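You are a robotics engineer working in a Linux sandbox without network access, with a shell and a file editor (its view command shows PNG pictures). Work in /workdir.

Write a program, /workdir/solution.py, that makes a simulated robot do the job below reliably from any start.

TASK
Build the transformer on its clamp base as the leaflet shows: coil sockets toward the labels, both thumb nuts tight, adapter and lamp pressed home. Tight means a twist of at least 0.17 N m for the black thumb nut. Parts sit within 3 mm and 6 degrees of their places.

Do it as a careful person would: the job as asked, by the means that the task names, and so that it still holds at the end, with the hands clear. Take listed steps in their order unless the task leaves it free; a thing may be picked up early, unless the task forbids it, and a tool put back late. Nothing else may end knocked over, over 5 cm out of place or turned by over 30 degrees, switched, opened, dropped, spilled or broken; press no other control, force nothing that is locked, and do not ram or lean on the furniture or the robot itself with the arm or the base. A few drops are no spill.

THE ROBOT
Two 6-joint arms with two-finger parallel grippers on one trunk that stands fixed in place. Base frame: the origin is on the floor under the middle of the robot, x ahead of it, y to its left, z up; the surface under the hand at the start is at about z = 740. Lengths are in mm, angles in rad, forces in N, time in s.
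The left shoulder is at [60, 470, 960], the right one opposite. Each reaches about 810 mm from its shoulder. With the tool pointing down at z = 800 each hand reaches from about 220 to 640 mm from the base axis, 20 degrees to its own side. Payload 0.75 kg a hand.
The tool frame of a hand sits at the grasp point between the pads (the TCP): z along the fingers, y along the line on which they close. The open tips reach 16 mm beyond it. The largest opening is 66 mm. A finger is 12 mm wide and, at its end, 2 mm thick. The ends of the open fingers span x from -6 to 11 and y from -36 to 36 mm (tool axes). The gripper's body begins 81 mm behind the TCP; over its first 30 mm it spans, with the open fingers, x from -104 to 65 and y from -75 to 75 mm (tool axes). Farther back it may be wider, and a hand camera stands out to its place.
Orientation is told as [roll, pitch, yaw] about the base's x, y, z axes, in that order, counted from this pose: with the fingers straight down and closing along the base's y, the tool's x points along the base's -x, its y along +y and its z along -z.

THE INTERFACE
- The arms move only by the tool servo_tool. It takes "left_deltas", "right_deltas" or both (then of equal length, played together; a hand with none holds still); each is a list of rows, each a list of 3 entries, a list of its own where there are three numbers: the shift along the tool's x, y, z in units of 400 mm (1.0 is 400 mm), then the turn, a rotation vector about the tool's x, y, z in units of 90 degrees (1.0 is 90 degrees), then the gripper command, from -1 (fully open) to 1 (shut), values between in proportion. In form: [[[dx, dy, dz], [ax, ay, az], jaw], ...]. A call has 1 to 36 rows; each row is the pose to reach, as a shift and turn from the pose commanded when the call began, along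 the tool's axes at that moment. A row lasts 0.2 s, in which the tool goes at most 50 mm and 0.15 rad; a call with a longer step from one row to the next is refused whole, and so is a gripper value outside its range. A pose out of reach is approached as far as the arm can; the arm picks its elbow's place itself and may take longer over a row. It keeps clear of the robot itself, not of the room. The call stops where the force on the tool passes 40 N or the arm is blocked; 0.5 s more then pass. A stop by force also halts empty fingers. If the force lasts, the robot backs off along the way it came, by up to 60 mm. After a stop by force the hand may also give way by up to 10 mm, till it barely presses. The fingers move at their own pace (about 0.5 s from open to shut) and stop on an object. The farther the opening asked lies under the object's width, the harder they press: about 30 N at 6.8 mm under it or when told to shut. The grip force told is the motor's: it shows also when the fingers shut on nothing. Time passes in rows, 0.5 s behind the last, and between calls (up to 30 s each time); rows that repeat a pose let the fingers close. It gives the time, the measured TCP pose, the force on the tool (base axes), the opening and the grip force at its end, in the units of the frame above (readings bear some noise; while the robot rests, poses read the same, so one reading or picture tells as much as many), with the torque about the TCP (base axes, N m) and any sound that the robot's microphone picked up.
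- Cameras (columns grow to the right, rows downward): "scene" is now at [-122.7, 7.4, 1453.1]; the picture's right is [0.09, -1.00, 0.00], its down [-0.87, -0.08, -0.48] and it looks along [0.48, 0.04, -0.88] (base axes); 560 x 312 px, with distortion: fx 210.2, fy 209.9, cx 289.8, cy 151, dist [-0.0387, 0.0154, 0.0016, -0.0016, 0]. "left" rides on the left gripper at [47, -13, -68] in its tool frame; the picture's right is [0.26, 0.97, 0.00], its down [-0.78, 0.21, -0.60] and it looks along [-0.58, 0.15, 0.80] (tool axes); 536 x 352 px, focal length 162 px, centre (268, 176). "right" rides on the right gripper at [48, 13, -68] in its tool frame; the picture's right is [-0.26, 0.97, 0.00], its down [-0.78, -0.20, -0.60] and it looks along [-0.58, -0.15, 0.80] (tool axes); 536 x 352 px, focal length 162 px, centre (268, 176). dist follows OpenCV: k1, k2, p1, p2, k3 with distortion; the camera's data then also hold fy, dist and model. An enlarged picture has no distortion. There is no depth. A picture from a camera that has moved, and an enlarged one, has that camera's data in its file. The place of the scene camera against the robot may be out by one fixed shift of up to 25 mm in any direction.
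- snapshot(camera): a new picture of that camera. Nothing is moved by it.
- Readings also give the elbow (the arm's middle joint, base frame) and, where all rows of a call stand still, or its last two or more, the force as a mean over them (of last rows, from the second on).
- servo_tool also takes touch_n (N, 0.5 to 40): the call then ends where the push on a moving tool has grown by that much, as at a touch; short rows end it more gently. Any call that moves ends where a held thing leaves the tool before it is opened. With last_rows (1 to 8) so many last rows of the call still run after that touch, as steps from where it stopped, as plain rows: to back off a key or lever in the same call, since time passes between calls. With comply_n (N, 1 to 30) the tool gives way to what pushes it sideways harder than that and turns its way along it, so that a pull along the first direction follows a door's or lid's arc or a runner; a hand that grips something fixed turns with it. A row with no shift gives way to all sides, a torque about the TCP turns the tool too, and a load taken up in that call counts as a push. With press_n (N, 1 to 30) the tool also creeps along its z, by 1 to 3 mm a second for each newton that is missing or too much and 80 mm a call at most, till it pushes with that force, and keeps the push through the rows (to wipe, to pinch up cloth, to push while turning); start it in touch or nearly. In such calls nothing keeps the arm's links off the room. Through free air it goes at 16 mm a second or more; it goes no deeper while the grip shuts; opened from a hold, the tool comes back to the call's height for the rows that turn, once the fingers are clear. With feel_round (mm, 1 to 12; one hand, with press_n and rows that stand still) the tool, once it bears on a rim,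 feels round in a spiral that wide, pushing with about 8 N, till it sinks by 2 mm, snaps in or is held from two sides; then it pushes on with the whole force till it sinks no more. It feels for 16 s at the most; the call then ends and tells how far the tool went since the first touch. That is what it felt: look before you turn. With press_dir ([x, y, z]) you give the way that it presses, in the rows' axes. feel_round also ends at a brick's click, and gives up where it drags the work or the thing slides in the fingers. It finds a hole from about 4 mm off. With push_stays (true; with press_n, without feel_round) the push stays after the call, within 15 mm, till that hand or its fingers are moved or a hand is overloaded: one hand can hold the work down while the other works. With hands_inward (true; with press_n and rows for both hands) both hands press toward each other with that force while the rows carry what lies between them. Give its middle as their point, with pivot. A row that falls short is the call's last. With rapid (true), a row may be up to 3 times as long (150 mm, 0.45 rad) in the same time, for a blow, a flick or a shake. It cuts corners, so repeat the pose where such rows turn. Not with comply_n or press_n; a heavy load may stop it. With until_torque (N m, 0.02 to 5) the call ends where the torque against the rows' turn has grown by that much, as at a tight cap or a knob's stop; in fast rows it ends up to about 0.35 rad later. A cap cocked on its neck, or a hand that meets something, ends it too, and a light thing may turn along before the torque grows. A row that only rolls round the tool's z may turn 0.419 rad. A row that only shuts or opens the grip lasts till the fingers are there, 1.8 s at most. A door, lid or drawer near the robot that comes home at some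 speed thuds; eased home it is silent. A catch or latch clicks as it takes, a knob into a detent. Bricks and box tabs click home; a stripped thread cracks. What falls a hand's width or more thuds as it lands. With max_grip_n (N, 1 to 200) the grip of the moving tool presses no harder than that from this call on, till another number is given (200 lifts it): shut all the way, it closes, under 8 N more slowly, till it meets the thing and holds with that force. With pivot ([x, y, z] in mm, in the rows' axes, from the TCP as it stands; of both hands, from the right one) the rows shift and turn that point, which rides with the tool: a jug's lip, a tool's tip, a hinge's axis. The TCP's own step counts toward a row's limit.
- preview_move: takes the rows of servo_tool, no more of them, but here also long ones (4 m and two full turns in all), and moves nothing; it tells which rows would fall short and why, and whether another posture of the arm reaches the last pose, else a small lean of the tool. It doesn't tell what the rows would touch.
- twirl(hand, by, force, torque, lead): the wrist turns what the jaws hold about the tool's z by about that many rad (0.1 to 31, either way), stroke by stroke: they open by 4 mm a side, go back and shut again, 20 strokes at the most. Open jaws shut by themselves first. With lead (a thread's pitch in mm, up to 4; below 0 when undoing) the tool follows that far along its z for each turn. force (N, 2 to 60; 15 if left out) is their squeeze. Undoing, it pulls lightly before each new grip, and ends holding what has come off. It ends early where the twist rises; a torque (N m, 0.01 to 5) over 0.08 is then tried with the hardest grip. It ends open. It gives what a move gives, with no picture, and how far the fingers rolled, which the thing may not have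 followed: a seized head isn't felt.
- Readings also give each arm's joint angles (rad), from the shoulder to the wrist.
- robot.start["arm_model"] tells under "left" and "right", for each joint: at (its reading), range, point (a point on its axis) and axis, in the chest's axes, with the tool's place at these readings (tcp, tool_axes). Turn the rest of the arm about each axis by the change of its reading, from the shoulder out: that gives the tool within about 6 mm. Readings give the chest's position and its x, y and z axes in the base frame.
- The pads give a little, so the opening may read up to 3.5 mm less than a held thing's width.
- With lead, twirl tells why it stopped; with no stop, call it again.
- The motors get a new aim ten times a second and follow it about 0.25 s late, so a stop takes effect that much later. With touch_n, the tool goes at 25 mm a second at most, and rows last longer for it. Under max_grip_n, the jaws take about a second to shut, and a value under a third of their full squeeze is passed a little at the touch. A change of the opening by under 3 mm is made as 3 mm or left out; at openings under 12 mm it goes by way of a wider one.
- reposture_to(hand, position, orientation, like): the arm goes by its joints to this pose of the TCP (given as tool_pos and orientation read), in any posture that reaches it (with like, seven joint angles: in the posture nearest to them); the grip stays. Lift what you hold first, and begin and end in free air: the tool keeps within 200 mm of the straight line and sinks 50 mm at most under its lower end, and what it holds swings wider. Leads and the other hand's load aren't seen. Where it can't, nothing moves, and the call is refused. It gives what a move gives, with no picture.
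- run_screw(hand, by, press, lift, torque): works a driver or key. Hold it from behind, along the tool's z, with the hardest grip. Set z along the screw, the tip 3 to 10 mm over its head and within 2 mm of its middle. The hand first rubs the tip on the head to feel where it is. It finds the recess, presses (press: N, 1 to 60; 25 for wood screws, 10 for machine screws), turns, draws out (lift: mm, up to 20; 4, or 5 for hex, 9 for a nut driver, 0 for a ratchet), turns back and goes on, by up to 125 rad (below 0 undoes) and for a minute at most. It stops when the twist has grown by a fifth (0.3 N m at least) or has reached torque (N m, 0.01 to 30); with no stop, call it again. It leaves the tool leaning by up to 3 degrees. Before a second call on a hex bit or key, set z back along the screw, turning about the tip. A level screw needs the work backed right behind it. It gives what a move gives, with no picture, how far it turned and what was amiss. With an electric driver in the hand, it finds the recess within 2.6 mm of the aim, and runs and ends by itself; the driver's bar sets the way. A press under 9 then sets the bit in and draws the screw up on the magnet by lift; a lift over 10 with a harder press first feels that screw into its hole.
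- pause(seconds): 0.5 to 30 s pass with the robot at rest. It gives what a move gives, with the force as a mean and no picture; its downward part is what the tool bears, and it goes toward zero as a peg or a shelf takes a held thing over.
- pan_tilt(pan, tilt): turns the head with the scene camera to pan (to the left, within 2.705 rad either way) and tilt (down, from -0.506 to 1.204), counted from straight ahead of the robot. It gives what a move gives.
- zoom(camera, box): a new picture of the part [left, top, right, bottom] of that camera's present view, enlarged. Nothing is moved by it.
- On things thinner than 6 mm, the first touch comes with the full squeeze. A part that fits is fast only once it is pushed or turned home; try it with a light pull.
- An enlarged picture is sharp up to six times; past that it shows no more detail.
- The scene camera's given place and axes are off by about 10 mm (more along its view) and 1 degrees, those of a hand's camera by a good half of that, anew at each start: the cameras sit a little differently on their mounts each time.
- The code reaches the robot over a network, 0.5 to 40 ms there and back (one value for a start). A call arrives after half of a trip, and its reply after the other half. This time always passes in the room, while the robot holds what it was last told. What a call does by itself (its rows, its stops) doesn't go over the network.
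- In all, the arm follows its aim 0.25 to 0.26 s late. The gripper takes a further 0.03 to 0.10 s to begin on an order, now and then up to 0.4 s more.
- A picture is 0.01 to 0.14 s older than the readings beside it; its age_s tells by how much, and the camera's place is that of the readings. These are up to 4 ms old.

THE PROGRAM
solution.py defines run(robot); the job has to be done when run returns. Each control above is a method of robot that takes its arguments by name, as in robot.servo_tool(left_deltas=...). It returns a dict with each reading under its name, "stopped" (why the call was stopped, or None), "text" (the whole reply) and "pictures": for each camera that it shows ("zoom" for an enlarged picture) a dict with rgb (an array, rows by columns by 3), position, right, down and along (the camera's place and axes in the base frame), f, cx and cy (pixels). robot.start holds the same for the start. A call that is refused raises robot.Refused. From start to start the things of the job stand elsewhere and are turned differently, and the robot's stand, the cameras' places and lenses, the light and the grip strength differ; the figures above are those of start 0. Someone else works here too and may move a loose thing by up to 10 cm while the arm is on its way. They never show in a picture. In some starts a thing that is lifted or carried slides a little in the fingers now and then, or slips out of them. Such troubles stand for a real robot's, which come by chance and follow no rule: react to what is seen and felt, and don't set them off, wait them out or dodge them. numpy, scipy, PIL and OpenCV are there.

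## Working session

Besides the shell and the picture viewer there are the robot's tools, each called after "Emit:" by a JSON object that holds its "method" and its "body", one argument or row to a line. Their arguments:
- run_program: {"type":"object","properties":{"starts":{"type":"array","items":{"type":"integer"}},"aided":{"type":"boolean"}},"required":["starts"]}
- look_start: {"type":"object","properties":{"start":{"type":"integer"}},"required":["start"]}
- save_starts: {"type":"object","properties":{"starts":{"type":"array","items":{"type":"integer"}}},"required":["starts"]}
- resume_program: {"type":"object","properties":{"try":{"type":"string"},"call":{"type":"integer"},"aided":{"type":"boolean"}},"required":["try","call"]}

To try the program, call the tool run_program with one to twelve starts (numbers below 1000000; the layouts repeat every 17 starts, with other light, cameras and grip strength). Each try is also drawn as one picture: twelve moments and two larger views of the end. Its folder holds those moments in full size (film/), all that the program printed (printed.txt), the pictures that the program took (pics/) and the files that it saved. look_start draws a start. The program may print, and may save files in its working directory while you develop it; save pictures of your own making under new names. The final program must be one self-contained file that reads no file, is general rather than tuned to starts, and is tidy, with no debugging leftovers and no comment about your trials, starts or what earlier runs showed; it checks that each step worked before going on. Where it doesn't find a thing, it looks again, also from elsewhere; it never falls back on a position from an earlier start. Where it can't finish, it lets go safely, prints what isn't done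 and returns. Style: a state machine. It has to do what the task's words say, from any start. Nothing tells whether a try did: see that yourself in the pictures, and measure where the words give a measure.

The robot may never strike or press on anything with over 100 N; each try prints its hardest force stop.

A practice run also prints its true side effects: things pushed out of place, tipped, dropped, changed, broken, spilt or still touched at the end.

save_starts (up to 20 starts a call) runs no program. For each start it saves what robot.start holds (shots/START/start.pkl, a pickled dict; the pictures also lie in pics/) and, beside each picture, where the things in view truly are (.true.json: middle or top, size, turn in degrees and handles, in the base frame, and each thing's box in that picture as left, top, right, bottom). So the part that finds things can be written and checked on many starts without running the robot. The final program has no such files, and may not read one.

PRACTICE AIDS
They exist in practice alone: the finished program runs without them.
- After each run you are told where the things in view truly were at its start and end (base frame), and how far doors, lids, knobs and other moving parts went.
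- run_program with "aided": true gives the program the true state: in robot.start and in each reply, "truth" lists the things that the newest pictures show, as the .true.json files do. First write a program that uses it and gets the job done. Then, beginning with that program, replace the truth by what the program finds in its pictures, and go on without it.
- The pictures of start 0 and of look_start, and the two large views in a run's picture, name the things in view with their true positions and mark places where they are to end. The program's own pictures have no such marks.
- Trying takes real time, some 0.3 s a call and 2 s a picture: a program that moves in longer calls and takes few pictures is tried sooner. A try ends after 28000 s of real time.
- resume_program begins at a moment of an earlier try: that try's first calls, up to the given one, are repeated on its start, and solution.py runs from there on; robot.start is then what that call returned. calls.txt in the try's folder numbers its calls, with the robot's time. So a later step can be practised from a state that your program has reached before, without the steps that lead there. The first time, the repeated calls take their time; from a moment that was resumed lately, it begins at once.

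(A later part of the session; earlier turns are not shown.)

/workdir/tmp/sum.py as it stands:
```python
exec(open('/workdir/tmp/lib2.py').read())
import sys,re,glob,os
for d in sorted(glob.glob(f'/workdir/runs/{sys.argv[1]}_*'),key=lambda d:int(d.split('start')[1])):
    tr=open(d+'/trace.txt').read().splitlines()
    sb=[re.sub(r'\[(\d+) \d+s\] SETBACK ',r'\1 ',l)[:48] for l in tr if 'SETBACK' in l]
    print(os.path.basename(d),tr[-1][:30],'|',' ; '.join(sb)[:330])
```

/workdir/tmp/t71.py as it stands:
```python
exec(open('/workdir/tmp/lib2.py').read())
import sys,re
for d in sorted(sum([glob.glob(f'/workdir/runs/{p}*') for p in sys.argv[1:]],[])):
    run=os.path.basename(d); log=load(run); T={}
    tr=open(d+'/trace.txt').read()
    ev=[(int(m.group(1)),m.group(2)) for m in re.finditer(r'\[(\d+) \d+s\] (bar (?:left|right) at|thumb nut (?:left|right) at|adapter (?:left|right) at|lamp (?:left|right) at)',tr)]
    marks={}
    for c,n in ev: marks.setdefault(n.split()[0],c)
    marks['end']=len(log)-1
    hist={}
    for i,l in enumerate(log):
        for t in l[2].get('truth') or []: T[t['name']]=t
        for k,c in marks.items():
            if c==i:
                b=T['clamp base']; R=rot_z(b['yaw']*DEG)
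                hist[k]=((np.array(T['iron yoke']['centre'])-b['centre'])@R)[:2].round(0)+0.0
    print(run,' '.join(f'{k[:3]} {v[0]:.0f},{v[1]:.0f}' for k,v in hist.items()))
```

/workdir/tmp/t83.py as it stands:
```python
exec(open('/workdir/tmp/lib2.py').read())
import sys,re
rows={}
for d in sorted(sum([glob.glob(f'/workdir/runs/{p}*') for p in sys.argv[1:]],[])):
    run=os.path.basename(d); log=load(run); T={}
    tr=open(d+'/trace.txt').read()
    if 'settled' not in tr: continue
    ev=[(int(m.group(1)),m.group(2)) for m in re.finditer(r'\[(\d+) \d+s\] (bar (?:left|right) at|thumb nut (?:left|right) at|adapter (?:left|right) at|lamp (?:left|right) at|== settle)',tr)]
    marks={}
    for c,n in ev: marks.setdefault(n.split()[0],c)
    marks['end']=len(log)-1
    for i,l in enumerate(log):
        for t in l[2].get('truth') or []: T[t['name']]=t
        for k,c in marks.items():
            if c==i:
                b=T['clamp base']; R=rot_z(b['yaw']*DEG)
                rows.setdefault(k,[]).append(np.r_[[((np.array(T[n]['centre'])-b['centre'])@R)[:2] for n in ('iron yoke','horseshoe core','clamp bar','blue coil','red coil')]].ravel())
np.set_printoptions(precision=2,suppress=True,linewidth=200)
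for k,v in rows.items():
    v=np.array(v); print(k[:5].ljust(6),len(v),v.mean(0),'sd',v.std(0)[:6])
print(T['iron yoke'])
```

Emit:
{"method": "run_program", "body": {
  "starts": [189,203,205,187,183,186,192,195,181,182,184,185],
  "aided": true
}}

```text
start 189: the program ran to its end; ended at 890 s after 776 calls; force stops 0; side effects: none; picture: runs/064_start189/film.png
truly, at the start (base frame, mm): horseshoe core middle [500.0, 215.0, 784.0], turned -90.0 degrees; iron yoke middle [323.0, 224.0, 750.0], turned -76.0 degrees; clamp bar middle [572.0, 215.0, 764.0], turned -90.0 degrees; blue coil middle [469.0, -227.0, 771.0], turned 136.0 degrees; red coil middle [635.0, -190.0, 768.0], turned 180.0 degrees; black thumb nut middle [353.0, -153.0, 756.0], turned 128.0 degrees; black thumb nut middle [384.0, -262.0, 756.0], turned -161.0 degrees; coax adapter middle [575.0, -241.0, 779.0], turned -90.0 degrees; white lamp module middle [647.0, -281.0, 748.0], turned -111.0 degrees; clamp base middle [495.0, 20.0, 813.0], turned -90.0 degrees; transformer kit board middle [485.0, 20.0, 754.0], turned -90.0 degrees
truly, at the end (base frame, mm): horseshoe core middle [494.0, 20.0, 798.0], turned -90.0 degrees; iron yoke middle [493.0, 19.0, 843.0], turned 90.0 degrees; clamp bar middle [495.0, 20.0, 858.0], turned -90.0 degrees; blue coil middle [482.0, 54.0, 805.0], turned -90.0 degrees; red coil middle [482.0, -15.0, 805.0], turned -90.0 degrees; black thumb nut middle [494.0, 102.0, 871.0], turned -163.0 degrees; black thumb nut middle [494.0, -62.0, 871.0], turned 62.0 degrees; coax adapter middle [458.0, 54.0, 815.0], turned -90.0 degrees; white lamp module middle [457.0, -15.0, 817.0], turned 90.0 degrees; orange resistor module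 middle [578.0, 548.0, 767.0], turned -90.0 degrees; brown resistor module middle [579.0, 593.0, 767.0], turned -90.0 degrees; transistor module middle [579.0, 638.0, 767.0], turned -90.0 degrees
lamp: it is not where it was
The transformer is built.

start 203: the program ran to its end; ended at 940 s after 829 calls; force stops 0; side effects: none; picture: runs/064_start203/film.png
truly, at the start (base frame, mm): horseshoe core middle [524.0, 212.0, 784.0], turned 106.0 degrees; iron yoke middle [397.0, 241.0, 759.0], turned -172.0 degrees; clamp bar middle [572.0, 215.0, 764.0], turned -90.0 degrees; blue coil middle [448.0, -210.0, 771.0], turned -33.0 degrees; red coil middle [636.0, -240.0, 769.0], turned 127.0 degrees; black thumb nut middle [313.0, -326.0, 747.0], turned -161.0 degrees; black thumb nut middle [382.0, -238.0, 756.0], turned -93.0 degrees; coax adapter middle [552.0, -302.0, 754.0], turned 40.0 degrees; white lamp module middle [616.0, -316.0, 748.0], turned 75.0 degrees; clamp base middle [495.0, 20.0, 813.0], turned -90.0 degrees; transformer kit board middle [485.0, 20.0, 754.0], turned -90.0 degrees
truly, at the end (base frame, mm): horseshoe core middle [492.0, 21.0, 798.0], turned 91.0 degrees; iron yoke middle [492.0, 22.0, 843.0], turned -89.0 degrees; clamp bar middle [493.0, 21.0, 858.0], turned -89.0 degrees; blue coil middle [479.0, 57.0, 805.0], turned -91.0 degrees; red coil middle [479.0, -14.0, 805.0], turned -89.0 degrees; black thumb nut middle [493.0, -61.0, 871.0], turned 27.0 degrees; black thumb nut middle [491.0, 103.0, 871.0], turned 121.0 degrees; coax adapter middle [454.0, 57.0, 816.0], turned 89.0 degrees; white lamp module middle [455.0, -15.0, 817.0], turned 91.0 degrees; orange resistor module middle [578.0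, 548.0, 767.0], turned -90.0 degrees; brown resistor module middle [579.0, 593.0, 767.0], turned -90.0 degrees; transistor module middle [579.0, 638.0, 767.0], turned -90.0 degrees
The transformer is built.

start 205: the program ran to its end; ended at 867 s after 778 calls; force stops 0; side effects: none; picture: runs/064_start205/film.png
truly, at the start (base frame, mm): horseshoe core middle [308.0, -2.0, 775.0], turned 85.0 degrees; iron yoke middle [640.0, 185.0, 750.0], turned -91.0 degrees; clamp bar middle [572.0, 215.0, 764.0], turned -90.0 degrees; blue coil middle [482.0, -230.0, 771.0], turned -90.0 degrees; red coil middle [355.0, -307.0, 769.0], turned -31.0 degrees; black thumb nut middle [488.0, -173.0, 756.0], turned -48.0 degrees; black thumb nut middle [395.0, -220.0, 756.0], turned 90.0 degrees; coax adapter middle [446.0, -328.0, 748.0], turned 158.0 degrees; white lamp module middle [644.0, -246.0, 748.0], turned -44.0 degrees; clamp base middle [495.0, 20.0, 813.0], turned -90.0 degrees; transformer kit board middle [485.0, 20.0, 754.0], turned -90.0 degrees
truly, at the end (base frame, mm): horseshoe core middle [492.0, 22.0, 798.0], turned 90.0 degrees; iron yoke middle [491.0, 22.0, 843.0], turned -89.0 degrees; clamp bar middle [492.0, 22.0, 858.0], turned -89.0 degrees; blue coil middle [479.0, 57.0, 805.0], turned -89.0 degrees; red coil middle [480.0, -14.0, 805.0], turned -88.0 degrees; black thumb nut middle [490.0, 104.0, 871.0], turned -119.0 degrees; black thumb nut middle [493.0, -60.0, 871.0], turned -167.0 degrees; coax adapter middle [455.0, 56.0, 815.0], turned 91.0 degrees; white lamp module middle [455.0, -15.0, 817.0], turned 92.0 degrees; orange resistor module middle [578.0, 548.0, 767.0], turned -90.0 degrees;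 brown resistor module middle [579.0, 593.0, 767.0], turned -90.0 degrees; transistor module middle [579.0, 638.0, 767.0], turned -90.0 degrees
yoke: the left arm was stopped: stopped in row 4 (left hand): the held thing left the tool; the commanded pose is now the measured one
The transformer is built.

start 187: the program ran to its end; ended at 980 s after 878 calls; force stops 0; side effects: none; picture: runs/064_start187/film.png
truly, at the start (base frame, mm): horseshoe core middle [450.0, 265.0, 784.0], turned -90.0 degrees; iron yoke middle [334.0, 255.0, 759.0], turned 29.0 degrees; clamp bar middle [522.0, 265.0, 764.0], turned -90.0 degrees; blue coil middle [432.0, -180.0, 771.0], turned -90.0 degrees; red coil middle [437.0, -98.0, 771.0], turned 81.0 degrees; black thumb nut middle [324.0, -232.0, 756.0], turned 83.0 degrees; black thumb nut middle [345.0, -170.0, 756.0], turned 90.0 degrees; coax adapter middle [478.0, -247.0, 755.0], turned -67.0 degrees; white lamp module middle [302.0, -26.0, 757.0], turned 141.0 degrees; clamp base middle [445.0, 70.0, 813.0], turned -90.0 degrees; transformer kit board middle [435.0, 70.0, 754.0], turned -90.0 degrees
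truly, at the end (base frame, mm): horseshoe core middle [445.0, 70.0, 798.0], turned 91.0 degrees; iron yoke middle [443.0, 70.0, 843.0], turned 91.0 degrees; clamp bar middle [445.0, 70.0, 858.0], turned -89.0 degrees; blue coil middle [431.0, 106.0, 805.0], turned -90.0 degrees; red coil middle [433.0, 34.0, 805.0], turned -88.0 degrees; black thumb nut middle [446.0, -11.0, 871.0], turned -64.0 degrees; black thumb nut middle [444.0, 153.0, 871.0], turned -20.0 degrees; coax adapter middle [407.0, 106.0, 815.0], turned 90.0 degrees; white lamp module middle [408.0, 33.0, 817.0], turned 92.0 degrees; orange resistor module middle [528.0, 598.0, 767.0], turned -90.0 degrees; brown resistor module middle [529.0, 643.0, 767.0], turned -90.0 degrees; link module middle [579.0, 598.0, 767.0], turned -90.0 degrees; transistor module middle [529.0, 688.0, 767.0], turned -90.0 degrees; link module middle [580.0, 643.0, 767.0], turned -90.0 degrees
adapter: it is not where it was
The transformer is built.

start 183: the program ran to its end; ended at 996 s after 835 calls; force stops 0; side effects: none; picture: runs/064_start183/film.png
truly, at the start (base frame, mm): horseshoe core middle [450.0, 265.0, 784.0], turned -90.0 degrees; iron yoke middle [314.0, 242.0, 759.0], turned 110.0 degrees; clamp bar middle [522.0, 265.0, 764.0], turned -90.0 degrees; blue coil middle [417.0, -158.0, 771.0], turned 5.0 degrees; red coil middle [541.0, -272.0, 767.0], turned 150.0 degrees; black thumb nut middle [626.0, -100.0, 747.0], turned -115.0 degrees; black thumb nut middle [345.0, -170.0, 756.0], turned 90.0 degrees; coax adapter middle [389.0, -257.0, 750.0], turned -173.0 degrees; white lamp module middle [489.0, -115.0, 757.0], turned 109.0 degrees; clamp base middle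 [445.0, 70.0, 813.0], turned -90.0 degrees; transformer kit board middle [435.0, 70.0, 754.0], turned -90.0 degrees
truly, at the end (base frame, mm): horseshoe core middle [444.0, 70.0, 798.0], turned 90.0 degrees; iron yoke middle [445.0, 69.0, 843.0], turned -90.0 degrees; clamp bar middle [444.0, 70.0, 858.0], turned -90.0 degrees; blue coil middle [431.0, 105.0, 805.0], turned -91.0 degrees; red coil middle [431.0, 34.0, 805.0], turned -90.0 degrees; black thumb nut middle [444.0, 152.0, 871.0], turned -89.0 degrees; black thumb nut middle [444.0, -12.0, 871.0], turned -167.0 degrees; coax adapter middle [407.0, 106.0, 815.0], turned 89.0 degrees; white lamp module middle [407.0, 34.0, 817.0], turned 90.0 degrees; orange resistor module middle [528.0, 598.0, 767.0], turned -90.0 degrees; brown resistor module middle [529.0, 643.0, 767.0], turned -90.0 degrees; link module middle [579.0, 598.0, 767.0], turned -90.0 degrees; transistor module middle [529.0, 688.0, 767.0], turned -90.0 degrees
The transformer is built.

start 186: the program ran to its end; ended at 941 s after 841 calls; force stops 0; side effects: none; picture: runs/064_start186/film.png
truly, at the start (base frame, mm): horseshoe core middle [524.0, 212.0, 784.0], turned 106.0 degrees; iron yoke middle [397.0, 241.0, 759.0], turned -172.0 degrees; clamp bar middle [572.0, 215.0, 764.0], turned -90.0 degrees; blue coil middle [448.0, -210.0, 771.0], turned -33.0 degrees; red coil middle [636.0, -240.0, 769.0], turned 127.0 degrees; black thumb nut middle [313.0, -326.0, 747.0], turned -161.0 degrees; black thumb nut middle [382.0, -238.0, 756.0], turned -93.0 degrees; coax adapter middle [552.0, -302.0, 754.0], turned 40.0 degrees; white lamp module middle [616.0, -316.0, 748.0], turned 75.0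 degrees; clamp base middle [495.0, 20.0, 813.0], turned -90.0 degrees; transformer kit board middle [485.0, 20.0, 754.0], turned -90.0 degrees
truly, at the end (base frame, mm): horseshoe core middle [494.0, 21.0, 798.0], turned 91.0 degrees; iron yoke middle [493.0, 21.0, 843.0], turned -90.0 degrees; clamp bar middle [495.0, 22.0, 858.0], turned -90.0 degrees; blue coil middle [481.0, 56.0, 805.0], turned -90.0 degrees; red coil middle [482.0, -15.0, 805.0], turned -89.0 degrees; black thumb nut middle [495.0, -61.0, 871.0], turned 32.0 degrees; black thumb nut middle [494.0, 103.0, 871.0], turned 119.0 degrees; coax adapter middle [457.0, 56.0, 815.0], turned 90.0 degrees; white lamp module middle [458.0, -16.0, 817.0], turned 91.0 degrees; orange resistor module middle [578.0, 548.0, 767.0], turned -90.0 degrees; brown resistor module middle [579.0, 593.0, 767.0], turned -90.0 degrees; transistor module middle [579.0, 638.0, 767.0], turned -90.0 degrees
The transformer is built.

start 192: the program ran to its end; ended at 936 s after 830 calls; force stops 0; side effects: none; picture: runs/064_start192/film.png
truly, at the start (base frame, mm): horseshoe core middle [400.0, 315.0, 784.0], turned -90.0 degrees; iron yoke middle [275.0, 347.0, 759.0], turned 105.0 degrees; clamp bar middle [472.0, 315.0, 764.0], turned -90.0 degrees; blue coil middle [383.0, -130.0, 771.0], turned -90.0 degrees; red coil middle [383.0, -45.0, 771.0], turned -90.0 degrees; black thumb nut middle [504.0, -50.0, 756.0], turned 75.0 degrees; black thumb nut middle [295.0, -120.0, 756.0], turned 90.0 degrees; coax adapter middle [398.0, -233.0, 748.0], turned 82.0 degrees; white lamp module middle [450.0, -51.0, 757.0], turned -47.0 degrees; clamp base middle [395.0, 120.0, 813.0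], turned -90.0 degrees; transformer kit board middle [385.0, 120.0, 754.0], turned -90.0 degrees; transformer leaflet middle [659.0, 282.0, 873.0], turned -84.0 degrees
truly, at the end (base frame, mm): horseshoe core middle [391.0, 122.0, 798.0], turned 89.0 degrees; iron yoke middle [389.0, 122.0, 843.0], turned 89.0 degrees; clamp bar middle [391.0, 121.0, 858.0], turned 89.0 degrees; blue coil middle [379.0, 157.0, 805.0], turned -91.0 degrees; red coil middle [378.0, 86.0, 805.0], turned -90.0 degrees; black thumb nut middle [392.0, 204.0, 871.0], turned -73.0 degrees; black thumb nut middle [390.0, 40.0, 871.0], turned 167.0 degrees; coax adapter middle [354.0, 158.0, 815.0], turned 89.0 degrees; white lamp module middle [353.0, 86.0, 817.0], turned 90.0 degrees; orange resistor module middle [478.0, 648.0, 767.0], turned -90.0 degrees; brown resistor module middle [478.0, 693.0, 767.0], turned -90.0 degrees; link module middle [529.0, 648.0, 767.0], turned -90.0 degrees; link module middle [529.0, 693.0, 767.0], turned -90.0 degrees; transistor module middle [478.0, 738.0, 767.0], turned -90.0 degrees; transistor module middle [580.0, 648.0, 767.0], turned -90.0 degrees
The transformer is built.

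start 195: the program ran to its end; ended at 1044 s after 899 calls; force stops 0; side effects: none; picture: runs/064_start195/film.png
truly, at the start (base frame, mm): horseshoe core middle [452.0, 256.0, 784.0], turned 8.0 degrees; iron yoke middle [301.0, 202.0, 759.0], turned -106.0 degrees; clamp bar middle [522.0, 265.0, 764.0], turned -90.0 degrees; blue coil middle [412.0, -173.0, 771.0], turned 105.0 degrees; red coil middle [432.0, -95.0, 771.0], turned -90.0 degrees; black thumb nut middle [567.0, -92.0, 756.0], turned -164.0 degrees; black thumb nut middle [345.0, -170.0, 756.0], turned 90.0 degrees; coax adapter middle [461.0, -276.0, 748.0], turned -95.0 degrees; white lamp module middle [578.0, 51.0, 755.0], turned 2.0 degrees; clamp base middle [445.0, 70.0, 813.0], turned -90.0 degrees; transformer kit board middle [435.0, 70.0, 754.0], turned -90.0 degrees; transformer leaflet middle [731.0, 127.0, 873.0], turned -91.0 degrees
truly, at the end (base frame, mm): horseshoe core middle [442.0, 72.0, 798.0], turned 91.0 degrees; iron yoke middle [442.0, 71.0, 843.0], turned 91.0 degrees; clamp bar middle [443.0, 73.0, 858.0], turned 91.0 degrees; blue coil middle [429.0, 108.0, 805.0], turned -89.0 degrees; red coil middle [430.0, 38.0, 805.0], turned -90.0 degrees; black thumb nut middle [442.0, 154.0, 871.0], turned -95.0 degrees; black thumb nut middle [444.0, -10.0, 871.0], turned -176.0 degrees; coax adapter middle [405.0, 108.0, 815.0], turned 91.0 degrees; white lamp module middle [406.0, 38.0, 817.0], turned 90.0 degrees; orange resistor module middle [528.0, 598.0, 767.0], turned -90.0 degrees; brown resistor module middle [529.0, 643.0, 767.0], turned -90.0 degrees; link module middle [579.0, 598.0, 767.0], turned -90.0 degrees; transistor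 module middle [529.0, 688.0, 767.0], turned -90.0 degrees; link module middle [580.0, 643.0, 767.0], turned -90.0 degrees
The transformer is built.

start 181: the program ran to its end; ended at 1002 s after 879 calls; force stops 0; side effects: none; picture: runs/064_start181/film.png
truly, at the start (base frame, mm): horseshoe core middle [566.0, 278.0, 784.0], turned 85.0 degrees; iron yoke middle [303.0, 257.0, 759.0], turned 114.0 degrees; clamp bar middle [522.0, 265.0, 764.0], turned -90.0 degrees; blue coil middle [433.0, -180.0, 771.0], turned -90.0 degrees; red coil middle [592.0, -209.0, 767.0], turned -9.0 degrees; black thumb nut middle [301.0, -154.0, 756.0], turned 17.0 degrees; black thumb nut middle [345.0, -170.0, 756.0], turned 90.0 degrees; coax adapter middle [503.0, -276.0, 748.0], turned -116.0 degrees; white lamp module middle [568.0, 136.0, 757.0], turned -77.0 degrees; clamp base middle [445.0, 70.0, 813.0], turned -90.0 degrees; transformer kit board middle [435.0, 70.0, 754.0], turned -90.0 degrees
truly, at the end (base frame, mm): horseshoe core middle [445.0, 70.0, 798.0], turned 90.0 degrees; iron yoke middle [445.0, 70.0, 843.0], turned -90.0 degrees; clamp bar middle [445.0, 70.0, 858.0], turned -90.0 degrees; blue coil middle [432.0, 105.0, 805.0], turned -91.0 degrees; red coil middle [432.0, 34.0, 805.0], turned -90.0 degrees; black thumb nut middle [445.0, -12.0, 871.0], turned -131.0 degrees; black thumb nut middle [445.0, 152.0, 871.0], turned -21.0 degrees; coax adapter middle [408.0, 106.0, 815.0], turned 89.0 degrees; white lamp module middle [408.0, 34.0, 817.0], turned 90.0 degrees; orange resistor module middle [528.0, 598.0, 767.0], turned -90.0 degrees; brown resistor module middle [528.0, 643.0, 767.0], turned -90.0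 degrees; link module middle [579.0, 598.0, 767.0], turned -90.0 degrees; transistor module middle [528.0, 688.0, 767.0], turned -90.0 degrees; link module middle [579.0, 643.0, 767.0], turned -90.0 degrees
red coil: the right arm was stopped: stopped in row 12 (right hand): the held thing left the tool; the commanded pose is now the measured one
bar: the left arm was stopped: stopped in row 7 (left hand): the held thing left the tool; the commanded pose is now the measured one
The transformer is built.

start 182: the program ran to its end; ended at 1100 s after 1070 calls; force stops 0; side effects: none; picture: runs/064_start182/film.png
truly, at the start (base frame, mm): horseshoe core middle [471.0, 265.0, 784.0], turned -94.0 degrees; iron yoke middle [375.0, 265.0, 759.0], turned -90.0 degrees; clamp bar middle [522.0, 265.0, 764.0], turned -90.0 degrees; blue coil middle [433.0, -180.0, 771.0], turned -90.0 degrees; red coil middle [474.0, -95.0, 771.0], turned -91.0 degrees; black thumb nut middle [632.0, -120.0, 747.0], turned -166.0 degrees; black thumb nut middle [345.0, -170.0, 756.0], turned 90.0 degrees; coax adapter middle [382.0, -263.0, 748.0], turned -110.0 degrees; white lamp module middle [592.0, -173.0, 748.0], turned 177.0 degrees; clamp base middle [445.0, 70.0, 813.0], turned -90.0 degrees; transformer kit board middle [435.0, 70.0, 754.0], turned -90.0 degrees
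truly, at the end (base frame, mm): horseshoe core middle [444.0, 71.0, 798.0], turned -90.0 degrees; iron yoke middle [443.0, 70.0, 843.0], turned 90.0 degrees; clamp bar middle [444.0, 71.0, 858.0], turned -89.0 degrees; blue coil middle [431.0, 107.0, 805.0], turned -91.0 degrees; red coil middle [431.0, 35.0, 805.0], turned -89.0 degrees; black thumb nut middle [443.0, 154.0, 871.0], turned 36.0 degrees; black thumb nut middle [445.0, -10.0, 871.0], turned 100.0 degrees; coax adapter middle [407.0, 107.0, 815.0], turned 89.0 degrees; white lamp module middle [407.0, 35.0, 817.0], turned 91.0 degrees; orange resistor module middle [528.0, 598.0, 767.0], turned -90.0 degrees; brown resistor module middle [529.0, 643.0, 767.0], turned -90.0 degrees; link module middle [579.0, 598.0, 767.0], turned -90.0 degrees; transistor module middle [529.0, 688.0, 767.0], turned -90.0 degrees; link module middle [580.0, 643.0, 767.0], turned -90.0 degrees
thumb nut: it comes down on the rim
thumb nut: it comes down on the rim
adapter: it is not where it was
The transformer is built.

start 184: the program ran to its end; ended at 793 s after 731 calls; force stops 0; side effects: none; picture: runs/064_start184/film.png
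truly, at the start (base frame, mm): horseshoe core middle [305.0, 121.0, 784.0], turned -93.0 degrees; iron yoke middle [598.0, 86.0, 750.0], turned -94.0 degrees; clamp bar middle [522.0, 165.0, 764.0], turned -90.0 degrees; blue coil middle [432.0, -280.0, 771.0], turned -90.0 degrees; red coil middle [589.0, -309.0, 768.0], turned 56.0 degrees; black thumb nut middle [304.0, -27.0, 756.0], turned -132.0 degrees; black thumb nut middle [345.0, -270.0, 756.0], turned 90.0 degrees; coax adapter middle [475.0, -353.0, 754.0], turned 137.0 degrees; white lamp module middle [289.0, -279.0, 754.0], turned 126.0 degrees; clamp base middle [445.0, -30.0, 813.0], turned -90.0 degrees; transformer kit board middle [435.0, -30.0, 754.0], turned -90.0 degrees; transformer leaflet middle [727.0, 92.0, 873.0], turned -89.0 degrees
truly, at the end (base frame, mm): horseshoe core middle [445.0, -30.0, 798.0], turned -90.0 degrees; iron yoke middle [445.0, -30.0, 843.0], turned -90.0 degrees; clamp bar middle [444.0, -29.0, 858.0], turned -90.0 degrees; blue coil middle [432.0, 6.0, 805.0], turned -90.0 degrees; red coil middle [432.0, -65.0, 805.0], turned -89.0 degrees; black thumb nut middle [445.0, 53.0, 871.0], turned -178.0 degrees; black thumb nut middle [445.0, -111.0, 871.0], turned 107.0 degrees; coax adapter middle [408.0, 6.0, 815.0], turned 90.0 degrees; white lamp module middle [408.0, -66.0, 817.0], turned 91.0 degrees; orange resistor module middle [528.0, 498.0, 767.0], turned -90.0 degrees; brown resistor module middle [529.0, 543.0, 767.0], turned -90.0 degrees; transistor module middle [529.0, 588.0, 767.0], turned -90.0 degrees; link module middle [579.0, 498.0, 767.0], turned -90.0 degrees; link module middle [580.0, 543.0, 767.0], turned -90.0 degrees; orange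 resistor module middle [580.0, 588.0, 767.0], turned -90.0 degrees
The transformer is built.

start 185: the program ran to its end; ended at 988 s after 872 calls; force stops 0; side effects: none; picture: runs/064_start185/film.png
truly, at the start (base frame, mm): horseshoe core middle [620.0, 308.0, 750.0], turned 87.0 degrees; iron yoke middle [397.0, 285.0, 759.0], turned -73.0 degrees; clamp bar middle [522.0, 265.0, 764.0], turned -90.0 degrees; blue coil middle [411.0, -174.0, 771.0], turned -98.0 degrees; red coil middle [362.0, -92.0, 771.0], turned -82.0 degrees; black thumb nut middle [302.0, 156.0, 756.0], turned 57.0 degrees; black thumb nut middle [332.0, -260.0, 747.0], turned 123.0 degrees; coax adapter middle [431.0, -250.0, 754.0], turned -14.0 degrees; white lamp module middle [600.0, -170.0, 748.0], turned -3.0 degrees; clamp base middle [445.0, 70.0, 813.0], turned -90.0 degrees; transformer kit board middle [435.0, 70.0, 754.0], turned -90.0 degrees
truly, at the end (base frame, mm): horseshoe core middle [441.0, 72.0, 798.0], turned 91.0 degrees; iron yoke middle [441.0, 72.0, 843.0], turned 91.0 degrees; clamp bar middle [442.0, 71.0, 858.0], turned 91.0 degrees; blue coil middle [428.0, 107.0, 805.0], turned -89.0 degrees; red coil middle [430.0, 36.0, 805.0], turned -88.0 degrees; black thumb nut middle [440.0, 153.0, 871.0], turned 28.0 degrees; black thumb nut middle [444.0, -10.0, 871.0], turned -173.0 degrees; coax adapter middle [404.0, 107.0, 815.0], turned 91.0 degrees; white lamp module middle [405.0, 35.0, 817.0], turned 92.0 degrees; orange resistor module middle [528.0, 598.0, 767.0], turned -90.0 degrees; brown resistor module middle [529.0, 643.0, 767.0], turned -90.0 degrees; link module middle [579.0, 598.0, 767.0], turned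 -90.0 degrees; transistor module middle [529.0, 688.0, 767.0], turned -90.0 degrees; link module middle [580.0, 643.0, 767.0], turned -90.0 degrees
The transformer is built.
```

```bash
cd /workdir && python tmp/t71.py 064; python tmp/t83.py 064 | head -8; python tmp/t96.py 064; python tmp/sum.py 064 | cut -c1-200; ls runs/064_start203 | head -20
```

```text
064_start181 bar 0,0 thu 0,0 ada 0,0 lam 0,-2 end 0,0
064_start182 bar 1,-1 thu 1,-1 ada 1,-1 lam 1,-2 end 2,-1
064_start183 bar 0,0 thu 0,0 ada 0,0 lam 0,1 end 1,1
064_start184 bar 0,-1 thu 0,-1 ada 1,-1 lam 1,0 end 1,0
064_start185 bar 0,-1 thu 0,-1 ada 0,-1 lam 0,-3 end -1,-1
064_start186 bar 0,-1 thu 0,-1 ada 0,-1 lam 0,-2 end 0,-1
064_start187 bar 1,-2 thu 1,-2 ada 1,-2 lam 1,-3 end 1,-2
064_start189 bar 1,-1 thu 1,-1 ada 1,-1 lam 1,-1 end 1,-1
064_start192 bar -1,-2 thu -1,-2 ada -1,-2 lam -1,-2 end 0,-2
064_start195 bar 1,-1 thu 1,-1 ada 1,-1 lam 1,-1 end 1,-1
064_start203 bar -1,-1 thu -1,-1 ada -1,-1 lam -1,-2 end -1,0
064_start205 bar 1,-1 thu 1,-2 ada 0,-1 lam 1,-1 end 0,-1
bar    12 [   0.25   -1.      0.      0.   -195.     77.    -35.    -12.     35.08  -12.25] sd [0.72 0.58 0.41 0.   0.   0.  ]
thumb  12 [  0.25  -1.08   0.08  -0.     0.17   0.25 -35.   -12.    35.08 -12.25] sd [0.72 0.64 0.49 0.   0.69 0.6 ]
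adapt  12 [  0.24  -1.     0.08   0.17   0.17   0.17 -35.1  -12.16  35.   -12.17] sd [0.72 0.58 0.64 0.37 0.55 0.55]
lamp   12 [  0.32  -1.5    0.08  -0.33   0.17   0.17 -35.18 -12.99  34.82 -12.5 ] sd [0.75 1.12 0.49 0.47 0.69 0.55]
==     12 [  0.4   -2.08   0.16  -0.75   0.17   0.17 -35.27 -13.16  35.74 -13.09] sd [0.64 0.86 0.55 0.43 0.69 0.55]
end    12 [  0.41  -0.75   0.16  -0.17   0.08   0.17 -35.26 -12.82  35.66 -12.84] sd [0.86 0.83 0.56 0.37 0.64 0.55]
{'name': 'iron yoke', 'centre': [491.0, 22.0, 843.0], 'size': [90.0, 20.0, 20.0], 'yaw': -89.0, 'tilt': 0, 'foot_top_z': [833.0, 853.0]}
064 181 l yoke  0.7 ->  0.2 d -0.5 [0 0 0] bar y  0.1 z  5.3 rx -0.3 g [  4   0  10 170   0 -58]
064 182 l yoke  0.4 -> -0.4 d -0.8 [-1 -1 -1] bar y -0.5 z  4.0 rx  0.0 g [ -4   0  10 180   0  12]
064 183 l yoke  1.2 ->  0.5 d -0.7 [0 0 0] bar y -1.5 z  3.4 rx  0.4 g [ -4   0  10 180   0  12]
064 184 l yoke  0.0 -> -0.2 d -0.2 [-1 -1 -1] bar y -0.7 z  3.3 rx  0.2 g [ -3   0  10   0 150   0]
064 185 l yoke  0.3 -> -0.1 d -0.4 [-1 -1 -1] bar y  0.3 z  3.6 rx  0.4 g [ -1   0  10 180   0 -12]
064 186 l yoke -0.1 -> -0.4 d -0.3 [-1 -1 -1] bar y  0.1 z  4.1 rx -0.1 g [ -3   0  10   0 150   0]
064 187 l yoke  0.3 -> -0.6 d -0.9 [-2 -2 -2] bar y  0.2 z  6.1 rx  0.3 g [ -5   0   9 178   0  24]
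064 189 l yoke  0.3 -> -0.6 d -0.9 [-1 -1 -1] bar y  0.3 z  5.0 rx -0.0 g [ -7   0   7 174   0  47]
064 192 l yoke -0.2 -> -1.2 d -1.0 [-2 -2 -2] bar y -0.6 z  2.2 rx -0.1 g [  3   0  10   0 180   0]
064 195 l yoke  0.6 -> -0.3 d -0.9 [-1 -1 -1] bar y  0.4 z  2.7 rx  0.5 g [  3   0  10   0 180   0]
064 203 l yoke  0.8 ->  0.1 d -0.7 [-1 -1 -1] bar y  0.1 z  5.6 rx -0.2 g [ -7   0   7 174   0  47]
064 205 l yoke  0.2 -> -0.6 d -0.8 [-1 -1 -2] bar y  0.2 z  4.6 rx -0.1 g [ -7   0   7 174   0  47]
064_start181 [879 1002s] == report (2324) | 169 red coil the right arm was stopped: stopped  ; 307 bar the left arm was stopped: stopped in row
064_start182 [1070 1100s] == report (2672) | 380 thumb nut it comes down on the rim ; 462 thumb nut it comes down on the rim ; 893 adapter it is not where it was
064_start183 [835 996s] == report (2315) | 
064_start184 [731 793s] == report (1948) | 
064_start185 [872 988s] == report (2309) | 
064_start186 [841 941s] == report (2218) | 
064_start187 [878 980s] == report (2203) | 705 adapter it is not where it was
064_start189 [776 890s] == report (1985) | 705 lamp it is not where it was
064_start192 [830 936s] == report (2128) | 
064_start195 [899 1044s] == report (2409) | 
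064_start203 [829 940s] == report (2175) | 
064_start205 [778 867s] == report (1954) | 208 yoke the left arm was stopped: stopped in ro
calls.txt
ck_0002_search.pkl
ck_0040_choose.pkl
ck_0055_align.pkl
ck_0083_choose.pkl
ck_0099_align.pkl
ck_0138_choose.pkl
ck_0161_choose.pkl
ck_0175_align.pkl
ck_0203_choose.pkl
ck_0218_align.pkl
ck_0257_choose.pkl
ck_0271_align.pkl
ck_0298_choose.pkl
ck_0313_align.pkl
ck_0335_run_down.pkl
ck_0457_tighten.pkl
ck_0498_choose.pkl
ck_0513_align.pkl
ck_0534_run_down.pkl
```

```bash
cd /workdir && grep -n "adapter" runs/064_start203/trace.txt | grep -v "  fit " | cut -c1-170 | tail -30; cat tmp/t83.py | head -40
```

```text
21:[15 10s]    locate scene adapter False 1.44 [ 575.8 -299.9  753.6  101.3   26.2   36.6] 0.71
1513:[688 768s] adapter right at [ 552.5 -306.1  754.3  103.7   28.9   38.8] grasp [  0.    9.9   2.6  90.7 -90.7  52.4] rest False
1516:[693 777s]    locate right adapter False 1.38 [ 550.4 -304.5  754.9  101.8   28.5   38.7] 0.6
1709:[740 827s]   check adapter 0.71 [-0.1  0.   0.4  0.8  0.6 -0.6] T[-2. -1. -0.] y179 t1
exec(open('/workdir/tmp/lib2.py').read())
import sys,re
rows={}
for d in sorted(sum([glob.glob(f'/workdir/runs/{p}*') for p in sys.argv[1:]],[])):
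    run=os.path.basename(d); log=load(run); T={}
    tr=open(d+'/trace.txt').read()
    if 'settled' not in tr: continue
    ev=[(int(m.group(1)),m.group(2)) for m in re.finditer(r'\[(\d+) \d+s\] (bar (?:left|right) at|thumb nut (?:left|right) at|adapter (?:left|right) at|lamp (?:left|right) at|== settle)',tr)]
    marks={}
    for c,n in ev: marks.setdefault(n.split()[0],c)
    marks['end']=len(log)-1
    for i,l in enumerate(log):
        for t in l[2].get('truth') or []: T[t['name']]=t
        for k,c in marks.items():
            if c==i:
                b=T['clamp base']; R=rot_z(b['yaw']*DEG)
                rows.setdefault(k,[]).append(np.r_[[((np.array(T[n]['centre'])-b['centre'])@R)[:2] for n in ('iron yoke','horseshoe core','clamp bar','blue coil','red coil')]].ravel())
np.set_printoptions(precision=2,suppress=True,linewidth=200)
for k,v in rows.items():
    v=np.array(v); print(k[:5].ljust(6),len(v),v.mean(0),'sd',v.std(0)[:6])
print(T['iron yoke'])
```

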